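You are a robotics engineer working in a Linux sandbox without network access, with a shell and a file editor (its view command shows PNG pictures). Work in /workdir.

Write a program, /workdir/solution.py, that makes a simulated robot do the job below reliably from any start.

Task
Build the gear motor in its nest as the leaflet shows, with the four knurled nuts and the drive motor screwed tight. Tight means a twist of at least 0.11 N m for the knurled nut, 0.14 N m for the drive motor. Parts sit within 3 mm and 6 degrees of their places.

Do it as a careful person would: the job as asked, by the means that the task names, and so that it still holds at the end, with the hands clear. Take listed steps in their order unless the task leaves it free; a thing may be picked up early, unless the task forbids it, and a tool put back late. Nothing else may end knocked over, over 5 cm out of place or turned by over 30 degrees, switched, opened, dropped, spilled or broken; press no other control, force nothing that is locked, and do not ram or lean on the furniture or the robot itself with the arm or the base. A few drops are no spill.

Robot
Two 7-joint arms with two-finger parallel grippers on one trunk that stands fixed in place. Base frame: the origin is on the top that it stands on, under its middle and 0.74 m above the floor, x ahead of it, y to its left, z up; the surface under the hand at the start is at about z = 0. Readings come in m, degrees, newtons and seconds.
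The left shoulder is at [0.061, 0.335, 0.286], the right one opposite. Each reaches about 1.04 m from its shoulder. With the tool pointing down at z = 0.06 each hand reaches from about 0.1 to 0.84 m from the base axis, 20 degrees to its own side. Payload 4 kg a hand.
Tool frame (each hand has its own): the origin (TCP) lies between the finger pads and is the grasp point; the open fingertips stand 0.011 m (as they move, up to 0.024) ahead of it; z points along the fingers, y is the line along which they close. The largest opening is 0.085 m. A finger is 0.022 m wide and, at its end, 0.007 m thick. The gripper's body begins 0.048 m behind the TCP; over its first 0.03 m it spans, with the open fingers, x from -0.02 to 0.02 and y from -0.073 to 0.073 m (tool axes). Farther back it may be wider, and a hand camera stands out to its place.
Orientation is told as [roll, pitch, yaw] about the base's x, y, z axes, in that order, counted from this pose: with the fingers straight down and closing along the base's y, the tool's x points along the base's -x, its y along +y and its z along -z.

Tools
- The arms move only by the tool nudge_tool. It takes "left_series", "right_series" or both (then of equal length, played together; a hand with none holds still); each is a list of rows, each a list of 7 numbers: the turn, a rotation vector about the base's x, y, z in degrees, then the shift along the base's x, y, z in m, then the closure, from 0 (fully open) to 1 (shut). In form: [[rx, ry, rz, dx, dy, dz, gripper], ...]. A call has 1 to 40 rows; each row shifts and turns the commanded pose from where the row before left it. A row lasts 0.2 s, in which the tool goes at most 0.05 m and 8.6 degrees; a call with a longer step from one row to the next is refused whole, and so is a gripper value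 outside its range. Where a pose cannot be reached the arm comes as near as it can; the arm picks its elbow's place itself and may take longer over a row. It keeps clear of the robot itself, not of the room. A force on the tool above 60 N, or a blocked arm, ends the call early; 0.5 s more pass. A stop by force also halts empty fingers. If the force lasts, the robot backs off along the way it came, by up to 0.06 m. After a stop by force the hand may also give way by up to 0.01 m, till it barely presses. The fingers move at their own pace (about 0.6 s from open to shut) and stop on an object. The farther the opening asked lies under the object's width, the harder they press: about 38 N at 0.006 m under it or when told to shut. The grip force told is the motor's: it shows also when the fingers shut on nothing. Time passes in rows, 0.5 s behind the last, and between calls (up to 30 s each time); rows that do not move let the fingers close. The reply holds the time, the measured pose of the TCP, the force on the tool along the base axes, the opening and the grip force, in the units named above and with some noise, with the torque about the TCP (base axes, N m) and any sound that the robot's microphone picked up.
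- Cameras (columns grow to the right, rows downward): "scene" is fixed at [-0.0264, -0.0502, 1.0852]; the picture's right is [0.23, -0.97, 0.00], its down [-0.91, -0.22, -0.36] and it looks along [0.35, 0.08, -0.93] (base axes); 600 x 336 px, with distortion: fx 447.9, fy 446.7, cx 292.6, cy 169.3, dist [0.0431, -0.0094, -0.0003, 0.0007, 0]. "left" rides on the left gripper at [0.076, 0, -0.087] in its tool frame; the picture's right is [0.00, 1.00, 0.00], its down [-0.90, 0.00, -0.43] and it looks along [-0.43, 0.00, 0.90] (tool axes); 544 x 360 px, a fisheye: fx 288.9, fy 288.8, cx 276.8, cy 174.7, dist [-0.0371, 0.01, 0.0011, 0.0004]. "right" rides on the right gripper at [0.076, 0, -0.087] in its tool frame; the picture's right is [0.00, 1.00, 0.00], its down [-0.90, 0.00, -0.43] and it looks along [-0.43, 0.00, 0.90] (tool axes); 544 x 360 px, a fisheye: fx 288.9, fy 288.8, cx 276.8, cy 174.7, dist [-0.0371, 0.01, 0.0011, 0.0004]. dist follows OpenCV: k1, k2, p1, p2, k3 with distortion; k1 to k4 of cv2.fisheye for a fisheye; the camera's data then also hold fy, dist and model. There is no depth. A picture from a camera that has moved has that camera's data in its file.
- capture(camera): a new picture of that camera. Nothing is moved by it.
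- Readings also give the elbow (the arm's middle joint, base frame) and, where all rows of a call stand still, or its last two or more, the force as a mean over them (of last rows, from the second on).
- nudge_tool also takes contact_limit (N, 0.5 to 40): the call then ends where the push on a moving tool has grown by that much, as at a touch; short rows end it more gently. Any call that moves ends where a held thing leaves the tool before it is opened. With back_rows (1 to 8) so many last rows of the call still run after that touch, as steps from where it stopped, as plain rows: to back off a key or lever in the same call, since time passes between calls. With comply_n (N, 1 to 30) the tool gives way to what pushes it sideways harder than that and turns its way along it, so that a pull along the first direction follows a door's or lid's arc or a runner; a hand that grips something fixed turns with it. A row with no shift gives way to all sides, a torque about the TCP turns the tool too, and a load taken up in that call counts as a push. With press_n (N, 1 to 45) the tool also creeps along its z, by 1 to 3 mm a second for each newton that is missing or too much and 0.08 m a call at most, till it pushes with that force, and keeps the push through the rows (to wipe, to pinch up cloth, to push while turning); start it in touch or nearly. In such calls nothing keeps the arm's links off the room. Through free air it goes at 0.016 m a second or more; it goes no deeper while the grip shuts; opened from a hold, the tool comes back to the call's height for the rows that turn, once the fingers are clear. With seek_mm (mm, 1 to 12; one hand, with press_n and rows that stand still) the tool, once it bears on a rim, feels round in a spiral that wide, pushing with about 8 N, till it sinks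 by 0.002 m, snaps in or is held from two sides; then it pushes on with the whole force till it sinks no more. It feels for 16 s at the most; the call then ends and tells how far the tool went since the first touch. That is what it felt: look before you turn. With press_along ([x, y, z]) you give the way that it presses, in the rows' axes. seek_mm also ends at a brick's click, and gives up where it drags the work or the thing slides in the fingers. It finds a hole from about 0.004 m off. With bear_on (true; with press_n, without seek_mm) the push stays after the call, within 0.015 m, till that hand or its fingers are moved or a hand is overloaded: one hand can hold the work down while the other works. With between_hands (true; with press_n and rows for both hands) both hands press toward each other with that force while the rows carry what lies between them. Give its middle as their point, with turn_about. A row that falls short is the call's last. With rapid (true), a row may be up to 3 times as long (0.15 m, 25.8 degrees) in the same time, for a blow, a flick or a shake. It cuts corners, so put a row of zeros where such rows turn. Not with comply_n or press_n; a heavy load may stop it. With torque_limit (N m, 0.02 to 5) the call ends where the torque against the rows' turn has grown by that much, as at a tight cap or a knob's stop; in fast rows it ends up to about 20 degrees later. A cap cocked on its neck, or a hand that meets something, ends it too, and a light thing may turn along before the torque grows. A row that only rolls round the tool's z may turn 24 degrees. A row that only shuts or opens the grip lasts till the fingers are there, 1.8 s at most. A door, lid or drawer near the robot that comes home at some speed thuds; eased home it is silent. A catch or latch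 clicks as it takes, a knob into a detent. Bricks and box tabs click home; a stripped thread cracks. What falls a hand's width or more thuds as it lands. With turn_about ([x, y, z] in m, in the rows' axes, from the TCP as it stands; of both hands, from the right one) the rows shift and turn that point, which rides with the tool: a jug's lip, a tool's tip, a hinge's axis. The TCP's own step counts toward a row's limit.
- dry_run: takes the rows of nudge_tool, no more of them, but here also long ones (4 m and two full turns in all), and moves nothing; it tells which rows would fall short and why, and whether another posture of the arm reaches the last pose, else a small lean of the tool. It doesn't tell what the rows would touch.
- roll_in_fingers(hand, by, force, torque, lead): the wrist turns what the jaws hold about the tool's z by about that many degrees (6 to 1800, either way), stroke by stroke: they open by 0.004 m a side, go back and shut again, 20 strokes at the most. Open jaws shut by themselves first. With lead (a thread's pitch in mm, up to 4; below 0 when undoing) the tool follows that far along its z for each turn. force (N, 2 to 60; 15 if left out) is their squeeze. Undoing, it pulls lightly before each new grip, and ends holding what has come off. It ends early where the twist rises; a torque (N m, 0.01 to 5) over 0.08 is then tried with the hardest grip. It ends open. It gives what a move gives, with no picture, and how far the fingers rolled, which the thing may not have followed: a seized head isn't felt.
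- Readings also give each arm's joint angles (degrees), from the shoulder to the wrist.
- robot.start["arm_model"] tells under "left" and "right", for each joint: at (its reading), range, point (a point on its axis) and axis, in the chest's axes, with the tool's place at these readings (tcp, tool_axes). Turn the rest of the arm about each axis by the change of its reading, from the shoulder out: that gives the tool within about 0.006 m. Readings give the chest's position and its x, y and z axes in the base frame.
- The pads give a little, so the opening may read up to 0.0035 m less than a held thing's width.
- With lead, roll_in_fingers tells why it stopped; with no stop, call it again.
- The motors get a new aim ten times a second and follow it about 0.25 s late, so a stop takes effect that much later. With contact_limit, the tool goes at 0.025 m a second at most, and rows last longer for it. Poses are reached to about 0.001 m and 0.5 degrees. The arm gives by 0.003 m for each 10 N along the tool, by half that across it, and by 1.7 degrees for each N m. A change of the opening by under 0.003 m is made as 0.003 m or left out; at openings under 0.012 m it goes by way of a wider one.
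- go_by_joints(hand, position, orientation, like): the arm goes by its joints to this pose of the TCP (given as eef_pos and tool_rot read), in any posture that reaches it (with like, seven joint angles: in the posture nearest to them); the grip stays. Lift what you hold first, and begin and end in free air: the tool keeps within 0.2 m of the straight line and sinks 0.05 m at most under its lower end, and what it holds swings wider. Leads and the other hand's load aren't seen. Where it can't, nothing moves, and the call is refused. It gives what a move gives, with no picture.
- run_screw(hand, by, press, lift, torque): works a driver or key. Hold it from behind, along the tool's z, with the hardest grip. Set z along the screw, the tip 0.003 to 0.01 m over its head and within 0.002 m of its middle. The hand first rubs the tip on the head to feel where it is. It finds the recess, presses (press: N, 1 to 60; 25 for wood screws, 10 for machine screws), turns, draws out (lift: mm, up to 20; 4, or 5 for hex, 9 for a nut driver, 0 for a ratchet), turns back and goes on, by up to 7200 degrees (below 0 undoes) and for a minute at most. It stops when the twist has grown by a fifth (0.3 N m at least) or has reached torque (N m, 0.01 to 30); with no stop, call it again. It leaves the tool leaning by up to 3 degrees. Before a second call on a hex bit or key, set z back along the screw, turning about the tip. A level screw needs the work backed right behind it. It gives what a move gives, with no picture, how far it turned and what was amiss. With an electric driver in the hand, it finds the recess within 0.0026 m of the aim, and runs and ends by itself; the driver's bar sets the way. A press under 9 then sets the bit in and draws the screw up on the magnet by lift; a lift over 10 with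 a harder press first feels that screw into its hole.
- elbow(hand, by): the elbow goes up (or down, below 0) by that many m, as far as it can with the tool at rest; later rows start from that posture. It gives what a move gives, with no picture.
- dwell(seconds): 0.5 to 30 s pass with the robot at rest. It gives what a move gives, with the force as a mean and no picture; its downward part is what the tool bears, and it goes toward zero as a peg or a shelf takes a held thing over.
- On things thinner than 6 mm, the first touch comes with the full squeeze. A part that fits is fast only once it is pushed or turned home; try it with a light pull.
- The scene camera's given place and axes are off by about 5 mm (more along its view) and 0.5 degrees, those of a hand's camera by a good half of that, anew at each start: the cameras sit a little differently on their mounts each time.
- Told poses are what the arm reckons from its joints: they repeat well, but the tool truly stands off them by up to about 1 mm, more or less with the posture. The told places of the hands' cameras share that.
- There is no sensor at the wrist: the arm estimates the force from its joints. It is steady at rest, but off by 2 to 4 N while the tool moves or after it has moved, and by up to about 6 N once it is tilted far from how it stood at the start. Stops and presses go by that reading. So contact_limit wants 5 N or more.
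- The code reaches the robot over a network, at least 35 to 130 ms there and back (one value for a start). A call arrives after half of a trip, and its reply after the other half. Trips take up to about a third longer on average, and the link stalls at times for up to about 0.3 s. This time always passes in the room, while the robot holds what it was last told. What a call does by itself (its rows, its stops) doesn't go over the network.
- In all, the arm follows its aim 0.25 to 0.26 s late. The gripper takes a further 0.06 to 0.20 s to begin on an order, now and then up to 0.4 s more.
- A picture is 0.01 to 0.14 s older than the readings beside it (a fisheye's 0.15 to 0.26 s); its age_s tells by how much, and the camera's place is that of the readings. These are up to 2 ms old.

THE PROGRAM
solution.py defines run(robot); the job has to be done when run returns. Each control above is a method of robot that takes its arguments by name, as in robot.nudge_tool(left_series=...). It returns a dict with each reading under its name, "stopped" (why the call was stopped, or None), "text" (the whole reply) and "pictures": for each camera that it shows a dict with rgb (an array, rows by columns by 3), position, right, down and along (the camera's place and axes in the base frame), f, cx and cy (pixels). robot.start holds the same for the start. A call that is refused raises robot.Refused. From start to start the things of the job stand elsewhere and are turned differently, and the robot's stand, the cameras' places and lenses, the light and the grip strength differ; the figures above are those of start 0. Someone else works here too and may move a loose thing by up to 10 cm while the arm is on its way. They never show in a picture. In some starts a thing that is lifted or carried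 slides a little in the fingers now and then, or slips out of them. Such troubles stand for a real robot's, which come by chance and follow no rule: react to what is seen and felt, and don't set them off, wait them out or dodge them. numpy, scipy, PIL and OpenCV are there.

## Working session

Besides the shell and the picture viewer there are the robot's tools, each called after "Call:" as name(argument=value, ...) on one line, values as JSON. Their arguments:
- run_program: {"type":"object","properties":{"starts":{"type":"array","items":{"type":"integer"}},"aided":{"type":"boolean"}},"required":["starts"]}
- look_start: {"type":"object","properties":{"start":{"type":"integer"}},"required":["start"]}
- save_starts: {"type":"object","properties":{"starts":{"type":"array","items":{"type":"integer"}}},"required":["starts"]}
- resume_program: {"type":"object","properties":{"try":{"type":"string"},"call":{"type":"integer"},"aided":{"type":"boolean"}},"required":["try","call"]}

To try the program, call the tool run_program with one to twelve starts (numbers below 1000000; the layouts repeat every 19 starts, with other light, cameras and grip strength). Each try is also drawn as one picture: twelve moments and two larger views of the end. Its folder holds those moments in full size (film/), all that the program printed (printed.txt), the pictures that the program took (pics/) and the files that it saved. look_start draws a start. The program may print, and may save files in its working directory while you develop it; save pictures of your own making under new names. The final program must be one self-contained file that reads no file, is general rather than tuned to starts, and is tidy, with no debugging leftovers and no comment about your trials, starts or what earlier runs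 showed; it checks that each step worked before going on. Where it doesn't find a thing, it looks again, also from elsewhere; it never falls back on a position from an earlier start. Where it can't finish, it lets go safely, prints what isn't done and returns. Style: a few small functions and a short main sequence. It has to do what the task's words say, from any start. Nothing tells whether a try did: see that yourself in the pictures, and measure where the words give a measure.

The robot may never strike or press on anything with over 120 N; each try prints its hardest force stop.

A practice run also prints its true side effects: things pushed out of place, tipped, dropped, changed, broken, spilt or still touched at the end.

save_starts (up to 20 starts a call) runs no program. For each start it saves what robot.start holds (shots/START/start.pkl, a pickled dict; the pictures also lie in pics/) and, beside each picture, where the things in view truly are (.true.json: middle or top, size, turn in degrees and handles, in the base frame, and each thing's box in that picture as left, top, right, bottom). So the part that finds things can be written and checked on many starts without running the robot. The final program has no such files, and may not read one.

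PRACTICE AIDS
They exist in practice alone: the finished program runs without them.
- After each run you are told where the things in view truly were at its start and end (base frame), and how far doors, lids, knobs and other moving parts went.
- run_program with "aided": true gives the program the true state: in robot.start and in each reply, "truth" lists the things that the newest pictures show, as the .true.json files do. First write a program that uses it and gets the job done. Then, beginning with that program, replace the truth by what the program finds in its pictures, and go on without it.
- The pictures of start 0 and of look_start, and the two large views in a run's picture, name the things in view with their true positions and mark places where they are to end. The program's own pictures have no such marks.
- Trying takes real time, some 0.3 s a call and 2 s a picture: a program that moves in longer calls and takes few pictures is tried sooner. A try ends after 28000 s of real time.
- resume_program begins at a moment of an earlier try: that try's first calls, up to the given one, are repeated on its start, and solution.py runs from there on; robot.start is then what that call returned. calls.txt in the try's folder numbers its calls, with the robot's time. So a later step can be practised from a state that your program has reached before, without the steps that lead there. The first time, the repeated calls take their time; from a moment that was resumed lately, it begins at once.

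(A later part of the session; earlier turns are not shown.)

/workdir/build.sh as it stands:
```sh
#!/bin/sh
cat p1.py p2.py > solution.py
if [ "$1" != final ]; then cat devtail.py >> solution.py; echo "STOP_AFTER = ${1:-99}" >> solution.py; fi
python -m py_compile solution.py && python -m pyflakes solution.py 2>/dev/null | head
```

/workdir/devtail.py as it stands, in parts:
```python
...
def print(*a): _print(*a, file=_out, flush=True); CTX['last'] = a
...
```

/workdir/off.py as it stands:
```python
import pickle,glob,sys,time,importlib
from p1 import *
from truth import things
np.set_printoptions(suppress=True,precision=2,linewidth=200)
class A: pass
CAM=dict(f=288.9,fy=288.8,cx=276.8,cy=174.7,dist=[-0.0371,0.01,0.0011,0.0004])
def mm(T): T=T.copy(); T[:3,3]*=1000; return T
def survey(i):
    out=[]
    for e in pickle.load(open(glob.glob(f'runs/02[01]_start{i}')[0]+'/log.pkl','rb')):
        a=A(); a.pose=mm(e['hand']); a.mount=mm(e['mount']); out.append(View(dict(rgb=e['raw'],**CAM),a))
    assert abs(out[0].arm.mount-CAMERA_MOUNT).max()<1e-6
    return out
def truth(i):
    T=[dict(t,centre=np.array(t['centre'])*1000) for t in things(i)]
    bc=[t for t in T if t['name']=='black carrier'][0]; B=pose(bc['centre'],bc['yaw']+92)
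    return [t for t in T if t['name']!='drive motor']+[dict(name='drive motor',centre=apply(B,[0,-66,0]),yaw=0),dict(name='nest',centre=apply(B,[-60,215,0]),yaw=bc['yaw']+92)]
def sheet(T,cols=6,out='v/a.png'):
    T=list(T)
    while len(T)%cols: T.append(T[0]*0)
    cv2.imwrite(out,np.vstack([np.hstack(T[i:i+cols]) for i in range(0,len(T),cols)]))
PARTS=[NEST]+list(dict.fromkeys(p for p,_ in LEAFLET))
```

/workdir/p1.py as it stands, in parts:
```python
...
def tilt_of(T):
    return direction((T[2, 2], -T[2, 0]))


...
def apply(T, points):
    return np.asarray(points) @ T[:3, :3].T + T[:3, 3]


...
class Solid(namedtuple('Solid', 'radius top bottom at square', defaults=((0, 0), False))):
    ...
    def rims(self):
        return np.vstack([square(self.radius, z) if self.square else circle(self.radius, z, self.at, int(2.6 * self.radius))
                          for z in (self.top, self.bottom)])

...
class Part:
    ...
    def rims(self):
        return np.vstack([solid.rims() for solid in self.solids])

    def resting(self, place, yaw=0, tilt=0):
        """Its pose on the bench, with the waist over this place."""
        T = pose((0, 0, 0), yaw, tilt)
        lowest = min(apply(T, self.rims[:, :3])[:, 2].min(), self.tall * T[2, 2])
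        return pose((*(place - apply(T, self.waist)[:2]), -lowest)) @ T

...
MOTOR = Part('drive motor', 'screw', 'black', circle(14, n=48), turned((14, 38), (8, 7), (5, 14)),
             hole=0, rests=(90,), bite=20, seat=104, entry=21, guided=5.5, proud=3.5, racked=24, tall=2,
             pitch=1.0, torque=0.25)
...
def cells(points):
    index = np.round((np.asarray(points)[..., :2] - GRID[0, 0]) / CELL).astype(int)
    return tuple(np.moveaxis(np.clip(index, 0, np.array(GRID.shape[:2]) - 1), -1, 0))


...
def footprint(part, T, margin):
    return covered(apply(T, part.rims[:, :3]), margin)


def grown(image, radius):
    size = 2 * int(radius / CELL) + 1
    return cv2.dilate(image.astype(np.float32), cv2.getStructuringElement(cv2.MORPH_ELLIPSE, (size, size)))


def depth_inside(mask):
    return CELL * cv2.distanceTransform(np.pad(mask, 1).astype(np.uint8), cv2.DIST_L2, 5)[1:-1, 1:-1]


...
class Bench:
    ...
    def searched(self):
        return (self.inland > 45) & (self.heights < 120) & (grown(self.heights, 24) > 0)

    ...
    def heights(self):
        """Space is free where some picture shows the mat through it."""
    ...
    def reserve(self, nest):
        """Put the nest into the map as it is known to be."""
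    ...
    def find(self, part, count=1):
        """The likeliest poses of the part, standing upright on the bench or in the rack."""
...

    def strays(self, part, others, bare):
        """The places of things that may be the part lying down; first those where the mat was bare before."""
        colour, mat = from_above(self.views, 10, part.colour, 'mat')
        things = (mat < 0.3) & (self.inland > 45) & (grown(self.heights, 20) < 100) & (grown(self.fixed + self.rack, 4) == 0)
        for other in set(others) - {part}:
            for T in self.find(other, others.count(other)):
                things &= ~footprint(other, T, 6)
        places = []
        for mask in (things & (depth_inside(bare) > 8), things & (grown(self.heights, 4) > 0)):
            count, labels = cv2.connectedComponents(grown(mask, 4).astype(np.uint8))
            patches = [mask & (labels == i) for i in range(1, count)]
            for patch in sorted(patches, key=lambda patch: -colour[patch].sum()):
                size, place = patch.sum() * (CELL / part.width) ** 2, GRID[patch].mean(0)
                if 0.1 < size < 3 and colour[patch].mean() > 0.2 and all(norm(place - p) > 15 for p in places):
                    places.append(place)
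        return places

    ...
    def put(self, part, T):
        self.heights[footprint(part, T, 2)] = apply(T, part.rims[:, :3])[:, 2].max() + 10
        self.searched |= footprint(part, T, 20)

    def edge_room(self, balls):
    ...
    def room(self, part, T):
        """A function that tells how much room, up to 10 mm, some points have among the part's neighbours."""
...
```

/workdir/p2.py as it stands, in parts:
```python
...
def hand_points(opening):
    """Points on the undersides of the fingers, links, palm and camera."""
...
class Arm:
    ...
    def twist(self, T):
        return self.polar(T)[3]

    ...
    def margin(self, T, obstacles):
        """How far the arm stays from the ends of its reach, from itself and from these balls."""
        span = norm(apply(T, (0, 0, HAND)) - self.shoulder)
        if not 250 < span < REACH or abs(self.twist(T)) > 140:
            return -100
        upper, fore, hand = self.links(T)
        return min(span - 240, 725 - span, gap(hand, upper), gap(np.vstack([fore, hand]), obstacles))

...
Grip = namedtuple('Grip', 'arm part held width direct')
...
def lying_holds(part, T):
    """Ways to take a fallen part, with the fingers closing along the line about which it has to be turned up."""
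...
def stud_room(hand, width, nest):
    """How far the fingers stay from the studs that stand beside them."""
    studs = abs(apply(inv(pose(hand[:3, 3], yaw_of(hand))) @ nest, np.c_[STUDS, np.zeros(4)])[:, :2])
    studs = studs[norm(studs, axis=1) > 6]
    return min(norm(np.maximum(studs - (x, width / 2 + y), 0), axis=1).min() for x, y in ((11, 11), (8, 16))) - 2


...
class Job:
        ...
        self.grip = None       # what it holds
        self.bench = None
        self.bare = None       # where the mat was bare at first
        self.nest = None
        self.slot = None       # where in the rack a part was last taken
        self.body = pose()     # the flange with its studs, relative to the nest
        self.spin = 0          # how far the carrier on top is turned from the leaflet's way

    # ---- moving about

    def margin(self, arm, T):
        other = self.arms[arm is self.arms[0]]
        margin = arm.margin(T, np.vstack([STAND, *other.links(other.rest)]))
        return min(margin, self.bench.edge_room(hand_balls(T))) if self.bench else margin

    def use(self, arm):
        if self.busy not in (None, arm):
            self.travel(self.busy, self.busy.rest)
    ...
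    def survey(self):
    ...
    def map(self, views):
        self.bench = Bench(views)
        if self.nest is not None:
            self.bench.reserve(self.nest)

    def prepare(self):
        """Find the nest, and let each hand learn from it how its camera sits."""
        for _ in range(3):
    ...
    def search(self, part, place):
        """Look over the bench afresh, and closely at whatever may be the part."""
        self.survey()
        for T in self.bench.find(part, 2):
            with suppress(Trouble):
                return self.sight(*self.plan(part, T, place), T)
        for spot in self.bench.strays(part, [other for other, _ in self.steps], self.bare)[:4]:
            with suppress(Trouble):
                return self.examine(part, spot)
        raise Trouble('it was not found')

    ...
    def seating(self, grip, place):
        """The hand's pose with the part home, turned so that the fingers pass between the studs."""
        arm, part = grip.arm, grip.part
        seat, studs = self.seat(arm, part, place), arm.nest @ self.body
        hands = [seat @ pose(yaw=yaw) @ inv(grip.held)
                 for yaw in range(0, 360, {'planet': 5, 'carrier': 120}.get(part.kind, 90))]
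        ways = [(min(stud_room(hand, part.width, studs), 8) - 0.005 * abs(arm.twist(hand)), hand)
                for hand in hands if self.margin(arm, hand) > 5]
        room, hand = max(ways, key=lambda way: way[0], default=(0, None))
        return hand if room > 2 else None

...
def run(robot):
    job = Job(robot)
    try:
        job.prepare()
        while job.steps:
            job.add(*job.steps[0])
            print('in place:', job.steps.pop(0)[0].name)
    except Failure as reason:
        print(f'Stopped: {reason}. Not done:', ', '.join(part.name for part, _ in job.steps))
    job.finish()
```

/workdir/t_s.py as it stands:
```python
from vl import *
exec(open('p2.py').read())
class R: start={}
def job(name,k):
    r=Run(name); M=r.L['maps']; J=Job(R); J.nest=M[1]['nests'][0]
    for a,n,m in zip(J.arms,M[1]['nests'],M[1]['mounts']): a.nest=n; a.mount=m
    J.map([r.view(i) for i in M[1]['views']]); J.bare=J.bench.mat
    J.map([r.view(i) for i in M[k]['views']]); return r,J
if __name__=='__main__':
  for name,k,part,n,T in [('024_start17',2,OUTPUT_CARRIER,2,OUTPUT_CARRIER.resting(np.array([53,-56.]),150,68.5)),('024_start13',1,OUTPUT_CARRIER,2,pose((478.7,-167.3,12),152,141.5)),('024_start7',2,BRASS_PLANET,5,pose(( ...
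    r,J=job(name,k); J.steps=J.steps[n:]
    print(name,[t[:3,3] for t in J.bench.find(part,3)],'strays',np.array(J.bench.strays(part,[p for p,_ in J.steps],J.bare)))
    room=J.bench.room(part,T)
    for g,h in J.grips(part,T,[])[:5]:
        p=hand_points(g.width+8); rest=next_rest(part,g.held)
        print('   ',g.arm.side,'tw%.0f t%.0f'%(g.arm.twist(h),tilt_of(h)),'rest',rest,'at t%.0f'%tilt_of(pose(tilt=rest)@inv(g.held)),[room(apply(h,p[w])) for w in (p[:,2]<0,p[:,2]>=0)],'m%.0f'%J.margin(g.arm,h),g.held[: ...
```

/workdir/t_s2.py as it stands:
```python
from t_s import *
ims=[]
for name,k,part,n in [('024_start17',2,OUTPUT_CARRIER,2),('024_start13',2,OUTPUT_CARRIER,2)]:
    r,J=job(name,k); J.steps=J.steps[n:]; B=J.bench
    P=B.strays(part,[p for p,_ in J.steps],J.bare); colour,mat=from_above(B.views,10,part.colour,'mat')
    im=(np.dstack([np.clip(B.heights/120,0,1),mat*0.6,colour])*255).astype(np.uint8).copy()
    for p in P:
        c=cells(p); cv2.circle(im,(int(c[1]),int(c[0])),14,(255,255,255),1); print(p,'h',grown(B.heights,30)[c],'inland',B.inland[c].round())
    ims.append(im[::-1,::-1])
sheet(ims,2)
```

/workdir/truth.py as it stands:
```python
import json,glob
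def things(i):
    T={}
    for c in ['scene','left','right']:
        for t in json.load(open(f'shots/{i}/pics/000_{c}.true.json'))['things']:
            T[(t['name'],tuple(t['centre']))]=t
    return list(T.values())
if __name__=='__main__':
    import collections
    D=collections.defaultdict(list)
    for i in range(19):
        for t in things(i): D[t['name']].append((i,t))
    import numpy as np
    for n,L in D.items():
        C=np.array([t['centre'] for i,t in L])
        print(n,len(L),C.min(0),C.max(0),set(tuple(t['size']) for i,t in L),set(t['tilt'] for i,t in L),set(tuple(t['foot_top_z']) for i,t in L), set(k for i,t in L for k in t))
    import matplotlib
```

```bash
cd /workdir && python - <<'EOF'
def rep(a,b,n=1):
    global s
    assert s.count(a)==n,(a,s.count(a)); s=s.replace(a,b)
s=open('p1.py').read()
rep(" & (grown(self.heights, 20) < 100) & (grown(self.fixed"," & (grown(self.fixed")
rep("for mask in (things & (depth_inside(bare) > 8), things & (grown(self.heights, 4) > 0)):","for mask in (things & (depth_inside(bare) > 8), things):")
rep("""                if 0.1 < size < 3 and colour[patch].mean() > 0.2 and all(norm(place - p) > 15 for p in places):
""","""                alike = 0.1 < size < 3 and 0 < self.heights[patch].max() < 100 and colour[patch].mean() > 0.2
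                if alike and all(norm(place - other) > 15 for other in places):
""")
open('p1.py','w').write(s)
EOF
python t_s2.py; cat > t_s4.py <<'EOF'
from t_s import *
r,J=job('024_start17',2); part=MOTOR
T=part.resting(np.array([300,250.]),30,90); room=J.bench.room(part,T)
for hand,held,w,d in lying_holds(part,T):
    p=hand_points(w+8)
    print('t%.0f'%tilt_of(hand),'rel %.0f'%tilt_of(inv(held)),d,[round(float(room(apply(hand,p[w]))),1) for w in (p[:,2]<0,p[:,2]>=0)],[round(J.margin(a,hand)) for a in J.arms],[J.seating(Grip(a,part,held,w,d),(0,0)) is not None for a in J.arms],held[:3,3])
EOF
python t_s4.py
```

```text
[ 47.82 -60.37] h 54.0 inland 110.0
[ 480.92 -169.07] h 54.0 inland 304.0
t-35 rel -125 False [10.0, 10.0] [-100, 35] [False, False] [ 13.76   0.   -28.15]
t-20 rel -110 False [10.0, 10.0] [-100, 71] [False, False] [ 14.52   0.   -24.43]
t-0 rel -90 False [10.0, 10.0] [19, -100] [False, False] [ 14.    0.  -19.4]
t20 rel -70 False [10.0, 10.0] [-100, -100] [False, False] [ 11.79   0.   -14.85]
t35 rel -55 False [10.0, 10.0] [-100, -100] [False, False] [  9.17  -0.   -12.09]
t45 rel -45 False [10.0, 10.0] [-100, -100] [False, False] [  7.07  -0.   -10.67]
t55 rel -35 True [10.0, 10.0] [-100, -100] [False, False] [ 5.17 -0.   -9.93]
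t-35 rel 55 True [10.0, 10.0] [166, -100] [False, False] [ -9.17   0.   -12.09]
t-20 rel 70 False [10.0, 10.0] [102, -100] [False, False] [-11.79   0.   -14.85]
t-0 rel 90 False [10.0, 10.0] [19, 46] [False, False] [-14.    0.  -19.4]
t20 rel 110 False [10.0, 10.0] [-100, 71] [False, False] [-14.52   0.   -24.43]
t35 rel 125 False [10.0, 10.0] [-100, 35] [False, False] [-13.76   0.   -28.15]
t45 rel 135 False [10.0, 10.0] [-100, 12] [False, False] [-12.73  -0.   -30.47]
t55 rel 145 False [10.0, 10.0] [-100, -5] [False, False] [-10.89   0.   -32.86]
```

```bash
cd /workdir && python - <<'EOF'
def rep(a,b,n=1):
    global s
    assert s.count(a)==n,(a,s.count(a)); s=s.replace(a,b)
s=open('p2.py').read()
rep("""        ways = [(min(stud_room(hand, part.width, studs), 8) - 0.005 * abs(arm.twist(hand)), hand)
""","""        ways = [((8 if part is MOTOR else min(stud_room(hand, part.width, studs), 8)) - 0.005 * abs(arm.twist(hand)), hand)
""")
open('p2.py','w').write(s)
EOF
python t_s3.py | tail -3; python t_plan.py "[3,5,12]"; ./build.sh 13
```

```text
drive motor 90
     pick [246. -39.] t90 left tw56 t-0 [10.0, 10.0] m135  -> put tw-2 t0 m73 0.1s
     pick [346. 264.] t90 right tw85 t-35 [10.0, 10.0] m22 direct 
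3 yaw -1 (0) 10s output flang[114 228] r tw-129 t-15* r10 m43 | bronze bush[520 220] r tw-64 t35* r4 m76 | output carri[576 468] l tw117 t-35* r-40 m47 | brass planet[282 248] r tw98 t-25* r4 m11 | brass planet[206 440] l tw-33 t-35* r10 m69 | black carrie[398 -14] l tw-44 t-0 r2 m192 | knurled nut[182 106] r tw1 t-0* r10 m72
5 yaw -0 (0) 10s output flang[316 296] l tw4 t-0 r10 m23 | output carri[ 94 126] r tw95 t-0* r4 m15 | brass planet[194 374] r tw53 t35* r10 m42 | brass planet[344  70] r tw35 t-0* r4 m145 | grey ring ge[ 86 154] r tw55 t15* r4 m47 | white planet[374 -72] l tw-38 t-0* r6 m144 | motor plate[124 -12] r tw-70 t-0* r6 m16 | knurled nut[ 364 -308] r tw-83 t-25* r4 m51 | knurled nut[  52 -200] r tw-14 t-35* r10 m56 | knurled nut[ 370 -314] r tw-122 t-0* r6 m71 | drive motor[ 402 -278] r tw-69 t-0 r2 m123
12 yaw 1 (0) 10s output flang[176 320] l tw15 t-35* r10 m47 | output carri[506 382] l tw123 t-35* r-9 m80 | brass planet[298 256] r tw25 t15* r10 m96 | black carrie[352 -62] l tw-37 t-0 r-1 m145 | black ring g[ 86 122] r tw-84 t-15* r8 m48 | knurled nut[234  92] r tw112 t-0* r2 m103 | knurled nut[ 176 -332] r tw0 t-35* r4 m59
```

```bash
cd /workdir && cat > t_r.py <<'EOF'
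from off import *
exec(open('p2.py').read())
class R: start={}
for i in eval(sys.argv[1]):
    V=survey(i); J=Job(R); J.map(V); B=J.bench; G=grown(B.heights,6)
    print(i,[(t['name'][:10],t['centre'][:2].astype(int).tolist(),int(G[cells(t['centre'])])) for t in truth(i) if G[cells(t['centre'])]<(40 if 'carrier' in t['name'] else 8) and 'ring' not in t['name']],flush=True)
EOF
(python t_r.py "range(0,19,2)" > v/plan_a.txt 2>&1 & python t_r.py "range(1,19,2)" > v/plan_b.txt 2>&1; wait); cat v/plan_a.txt v/plan_b.txt | sort -n
```

```text
0 [('output car', [249, 65], 0)]
1 [('output car', [268, -117], 0)]
2 [('output car', [115, -157], 0)]
3 [('output car', [236, 115], 0), ('knurled nu', [68, -86], 0)]
4 [('output car', [243, -257], 0)]
5 [('output car', [209, -5], 0), ('knurled nu', [326, -186], 0)]
6 [('output car', [164, -80], 0)]
7 [('output car', [230, 78], 0)]
8 [('output car', [768, -18], 0), ('knurled nu', [867, -217], 0)]
9 [('output car', [248, -305], 0)]
10 []
11 [('output car', [284, -327], 0)]
12 [('output car', [264, 18], 0)]
13 [('output car', [489, -173], 37)]
14 [('output car', [192, 4], 0)]
15 [('output car', [376, 249], 0), ('knurled nu', [219, -129], 0), ('knurled nu', [355, -298], 0), ('knurled nu', [123, -65], 0)]
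16 [('output car', [115, 122], 0)]
17 [('output car', [73, -141], 0)]
18 [('output car', [274, -53], 0)]
```

```bash
cd /workdir && python - <<'EOF'
def rep(a,b,n=1):
    global s
    assert s.count(a)==n,(a,s.count(a)); s=s.replace(a,b)
s=open('p1.py').read()
rep(" & (self.heights < 120) & (grown(self.heights, 24) > 0)"," & (self.heights < 120)")
rep("and 0 < self.heights[patch].max() < 100","and self.heights[patch].max() < 100")
rep("""        self.heights[footprint(part, T, 2)] = apply(T, part.rims[:, :3])[:, 2].max() + 10
        self.searched |= footprint(part, T, 20)
""","""        top = max(apply(T, part.rims[:, :3])[:, 2].max(), T[2, 3] + part.tall * T[2, 2])
        np.maximum(self.heights, top * footprint(part, T, 0), out=self.heights)
""")
rep("""    def strays(self, part, others, bare):
        \"\"\"The places of things that may be the part lying down; first those where the mat was bare before.\"\"\"
""","""    def stock(self, parts):
        \"\"\"Where these parts stand.\"\"\"
        return [(part, T) for part in set(parts) for T in self.find(part, parts.count(part))]

    def strays(self, part, others, bare):
        \"\"\"The places of things that may be the part lying down; first those where the mat was bare before.\"\"\"
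""")
rep("""        for other in set(others) - {part}:
            for T in self.find(other, others.count(other)):
                things &= ~footprint(other, T, 6)
""","""        for other, T in self.stock([other for other in others if other is not part]):
            things &= ~footprint(other, T, 6)
""")
open('p1.py','w').write(s)
s=open('p2.py').read()
rep("""            self.bench.reserve(self.nest)
""","""            self.bench.reserve(self.nest)
            for part, T in self.bench.stock(self.wanted()):
                self.bench.put(part, T)
""")
rep("""    # ---- moving about
""","""    def wanted(self):
        return [part for part, _ in self.steps]

    # ---- moving about
""")
rep("self.bench.strays(part, [other for other, _ in self.steps], self.bare)","self.bench.strays(part, self.wanted(), self.bare)")
rep("', '.join(part.name for part, _ in job.steps))","', '.join(part.name for part in job.wanted()))")
open('p2.py','w').write(s)
EOF
./build.sh 13; (python t_plan.py "range(0,19,2)" > v/plan_a.txt 2>&1 & python t_plan.py "range(1,19,2)" > v/plan_b.txt 2>&1; wait); cat v/plan_a.txt v/plan_b.txt | sort -n | sed 's/ t-0 / /g; s/ planet//g; s/knurled //g' | cut -c1-420
```

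```text
0 yaw 0 (0) 3s black carrie[ 396 -214] r tw71 r4 m128 | white[ 348 -270] l tw55 t15* r6 m62 | white[378  80] r tw38 r4 m143 | white[ 186 -278] l tw-27 r4 m28 | black ring g[ 246 -346] l tw39 r10 m22
1 yaw -0 (0) 3s output flang[128 228] l tw-12 t-35* r8 m59 | bronze bush[436 238] l tw-16 r4 m152 | brass[106 428] l tw-18 t-35* r4 m30 | brass[176 296] l tw-17 t-35* r6 m47 | brass[220 152] r tw3 r4 m86 | black carrie[400 -16] l tw-44 r2 m190 | white[274 150] l tw-125 r4 m45 | motor plate[  28 -152] l tw86 t-25* r-4 m40 | nut[256 226] r tw58 t-15* r10 m51
2 yaw 0 (0) 3s bronze bush[234 400] l tw-13 t-25* r4 m80 | output carri[ 112 -156] l tw-6 r10 m20 | black carrie[ 398 -114] l tw-37 r2 m106 | white[506  62] r tw128 t-25* r4 m122
3 yaw -1 (0) 4s output flang[114 228] r tw-129 t-15* r10 m43 | bronze bush[520 220] r tw-64 t35* r4 m76 | brass[282 248] r tw98 t-25* r4 m11 | brass[206 440] l tw-33 t-35* r10 m69 | black carrie[398 -14] l tw-44 r2 m192 | nut[ 68 -84] l tw33 t-25* r10 m41
4 yaw -0 (0) 4s bronze bush[210 178] r tw31 r4 m73 | brass[214 408] l tw-7 t-25* r4 m69 | brass[ 70 252] l tw7 t-35* r10 m20 | motor plate[436   4] r tw120 r-7 m169 | nut[ 542 -168] r tw-73 t-35* r6 m131 | nut[ 310 -286] r tw35 r10 m19 | nut[ 132 -282] r tw4 t-35* r8 m29
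5 yaw -0 (0) 3s output flang[316 296] l tw4 r10 m23 | brass[194 374] l tw-20 t-35* r10 m61 | brass[344  70] r tw35 t-0* r4 m145 | grey ring ge[ 86 154] r tw55 t15* r4 m47 | white[374 -72] l tw-38 t-0* r6 m144 | motor plate[124 -12] r tw-70 t-0* r6 m16 | nut[ 364 -308] r tw-83 t-25* r4 m51 | nut[  52 -200] r tw-14 t-35* r10 m56 | drive motor[ 402 -278] r tw-69 r2 m123
6 yaw 0 (0) 4s output flang[158 300] l tw-8 t-35* r10 m40 | bronze bush[202 414] l tw8 t-25* r2 m61 | brass[12 78] r tw-36 t-35* r-7 m15 | black ring g[ 170 -434] r tw34 t-35* r10 m25
7 yaw 0 (0) 3s brass[314 172] r tw27 t-0* r6 m50 | white[ 244 -430] r tw10 t-15* r10 m39 | white[  60 -226] r tw-11 t-35* r8 m42 | nut[ 282 -300] l tw101 r6 m22
8 yaw 90 (90) 3s output flang[ 186 -248] l tw-133 t-0* r10 m40 | output carri[768 -20] l tw-4 t25* r10 m69 | white[752 -84] r tw12 t15* r4 m70 | white[ 882 -128] r tw2 t35* r6 m66 | nut[ 868 -220] r tw9 t25* r10 m45 | nut[ 652 -202] r tw-12 r4 m117 | nut[528   8] r tw-21 t-0* r6 m139 | nut[650 108] l tw-63 t-15* r-1 m36 | drive motor[730  50] l tw-27 t22 r2 m107
9 yaw 1 (0) 3s bronze bush[270 416] l tw-39 t-15* r10 m49 | brass[516 296] l tw-139 t-15* r8 m154 | grey ring ge[492 170] r tw140 t-15* r10 m47 | white[528  30] l tw-132 t-0* r8 m115 | nut[ 190 -100] l tw73 r4 m52
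10 yaw -1 (0) 3s bronze bush[164  72] l tw-7 r4 m45 | output carri[384 -46] l tw-11 r4 m162 | brass[ 88 214] r tw-125 t-15* r8 m41 | black ring g[ 272 -402] r tw8 t-15* r10 m66 | nut[ 358 -246] l tw69 t15* r10 m62
11 yaw 0 (0) 3s output carri[ 286 -322] l tw12 t15* r10 m72 | brass[280 278] r tw-55 r4 m37 | grey ring ge[156 208] r tw120 r2 m36 | nut[ 340 -238] r tw27 r4 m59 | nut[ 104 -202] l tw107 t-15* r10 m51
12 yaw 1 (0) 3s output flang[176 320] l tw15 t-35* r10 m47 | brass[298 256] r tw25 t15* r10 m96 | black carrie[352 -62] l tw-37 r-1 m145 | black ring g[ 86 122] r tw-84 t-15* r8 m48 | nut[234  92] r tw112 t-0* r2 m103 | nut[ 176 -332] r tw0 t-35* r4 m59
13 yaw 0 (0) 3s output flang[110 196] r tw70 r10 m17 | brass[268 430] l tw-42 t-15* r6 m49 | brass[404 -38] r tw-40 t-0* r10 m207 | grey ring ge[292 284] r tw-25 r10 m19 | black carrie[ 400 -218] r tw72 r2 m130 | nut[ 162 -386] r tw5 t-35* r4 m59
14 yaw 0 (0) 3s bronze bush[298  14] l tw-52 r4 m160 | brass[206 426] l tw-19 t-25* r4 m60 | grey ring ge[492 132] r tw103 t-15* r10 m41 | white[ 352 -184] l tw52 t15* r10 m76 | nut[  96 -216] r tw-16 t-35* r8 m47
15 yaw 0 (0) 3s bronze bush[214 362] r tw34 t25* r10 m41 | brass[264 348] l tw-4 t-15* r10 m50 | grey ring ge[466  30] l tw-50 t35* r10 m76 | motor plate[ 116 -224] r tw6 t-35* r10 m59
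16 yaw -0 (0) 3s bronze bush[306 508] l tw-36 r4 m70 | brass[130 358] l tw-10 t-35* r4 m12 | white[100 -52] l tw79 t-25* r8 m44 | white[290 326] r tw-56 r10 m23 | nut[352  20] r tw-5 r4 m181 | drive motor[ 300 -128] l tw-58 r4 m89
17 yaw 0 (0) 3s bronze bush[130 414] l tw-7 t-35* r2 m51 | output carri[  72 -138] l tw-71 t15* r10 m47 | brass[246 408] r tw16 t15* r4 m40 | black carrie[ 400 -112] l tw-38 r4 m108 | white[ 164 -298] r tw5 t-35* r10 m51 | black ring g[460 118] r tw-61 t25* r10 m97 | motor plate[126  62] r tw55 r2 m26
18 yaw -0 (0) 4s bronze bush[206 316] l tw3 t-25* r6 m45 | brass[278 476] l tw-4 r4 m28 | brass[304 278] l tw20 t-15* r10 m88 | white[476 114] r tw133 r4 m60 | nut[ 268 -406] r tw-7 t-15* r6 m47
```

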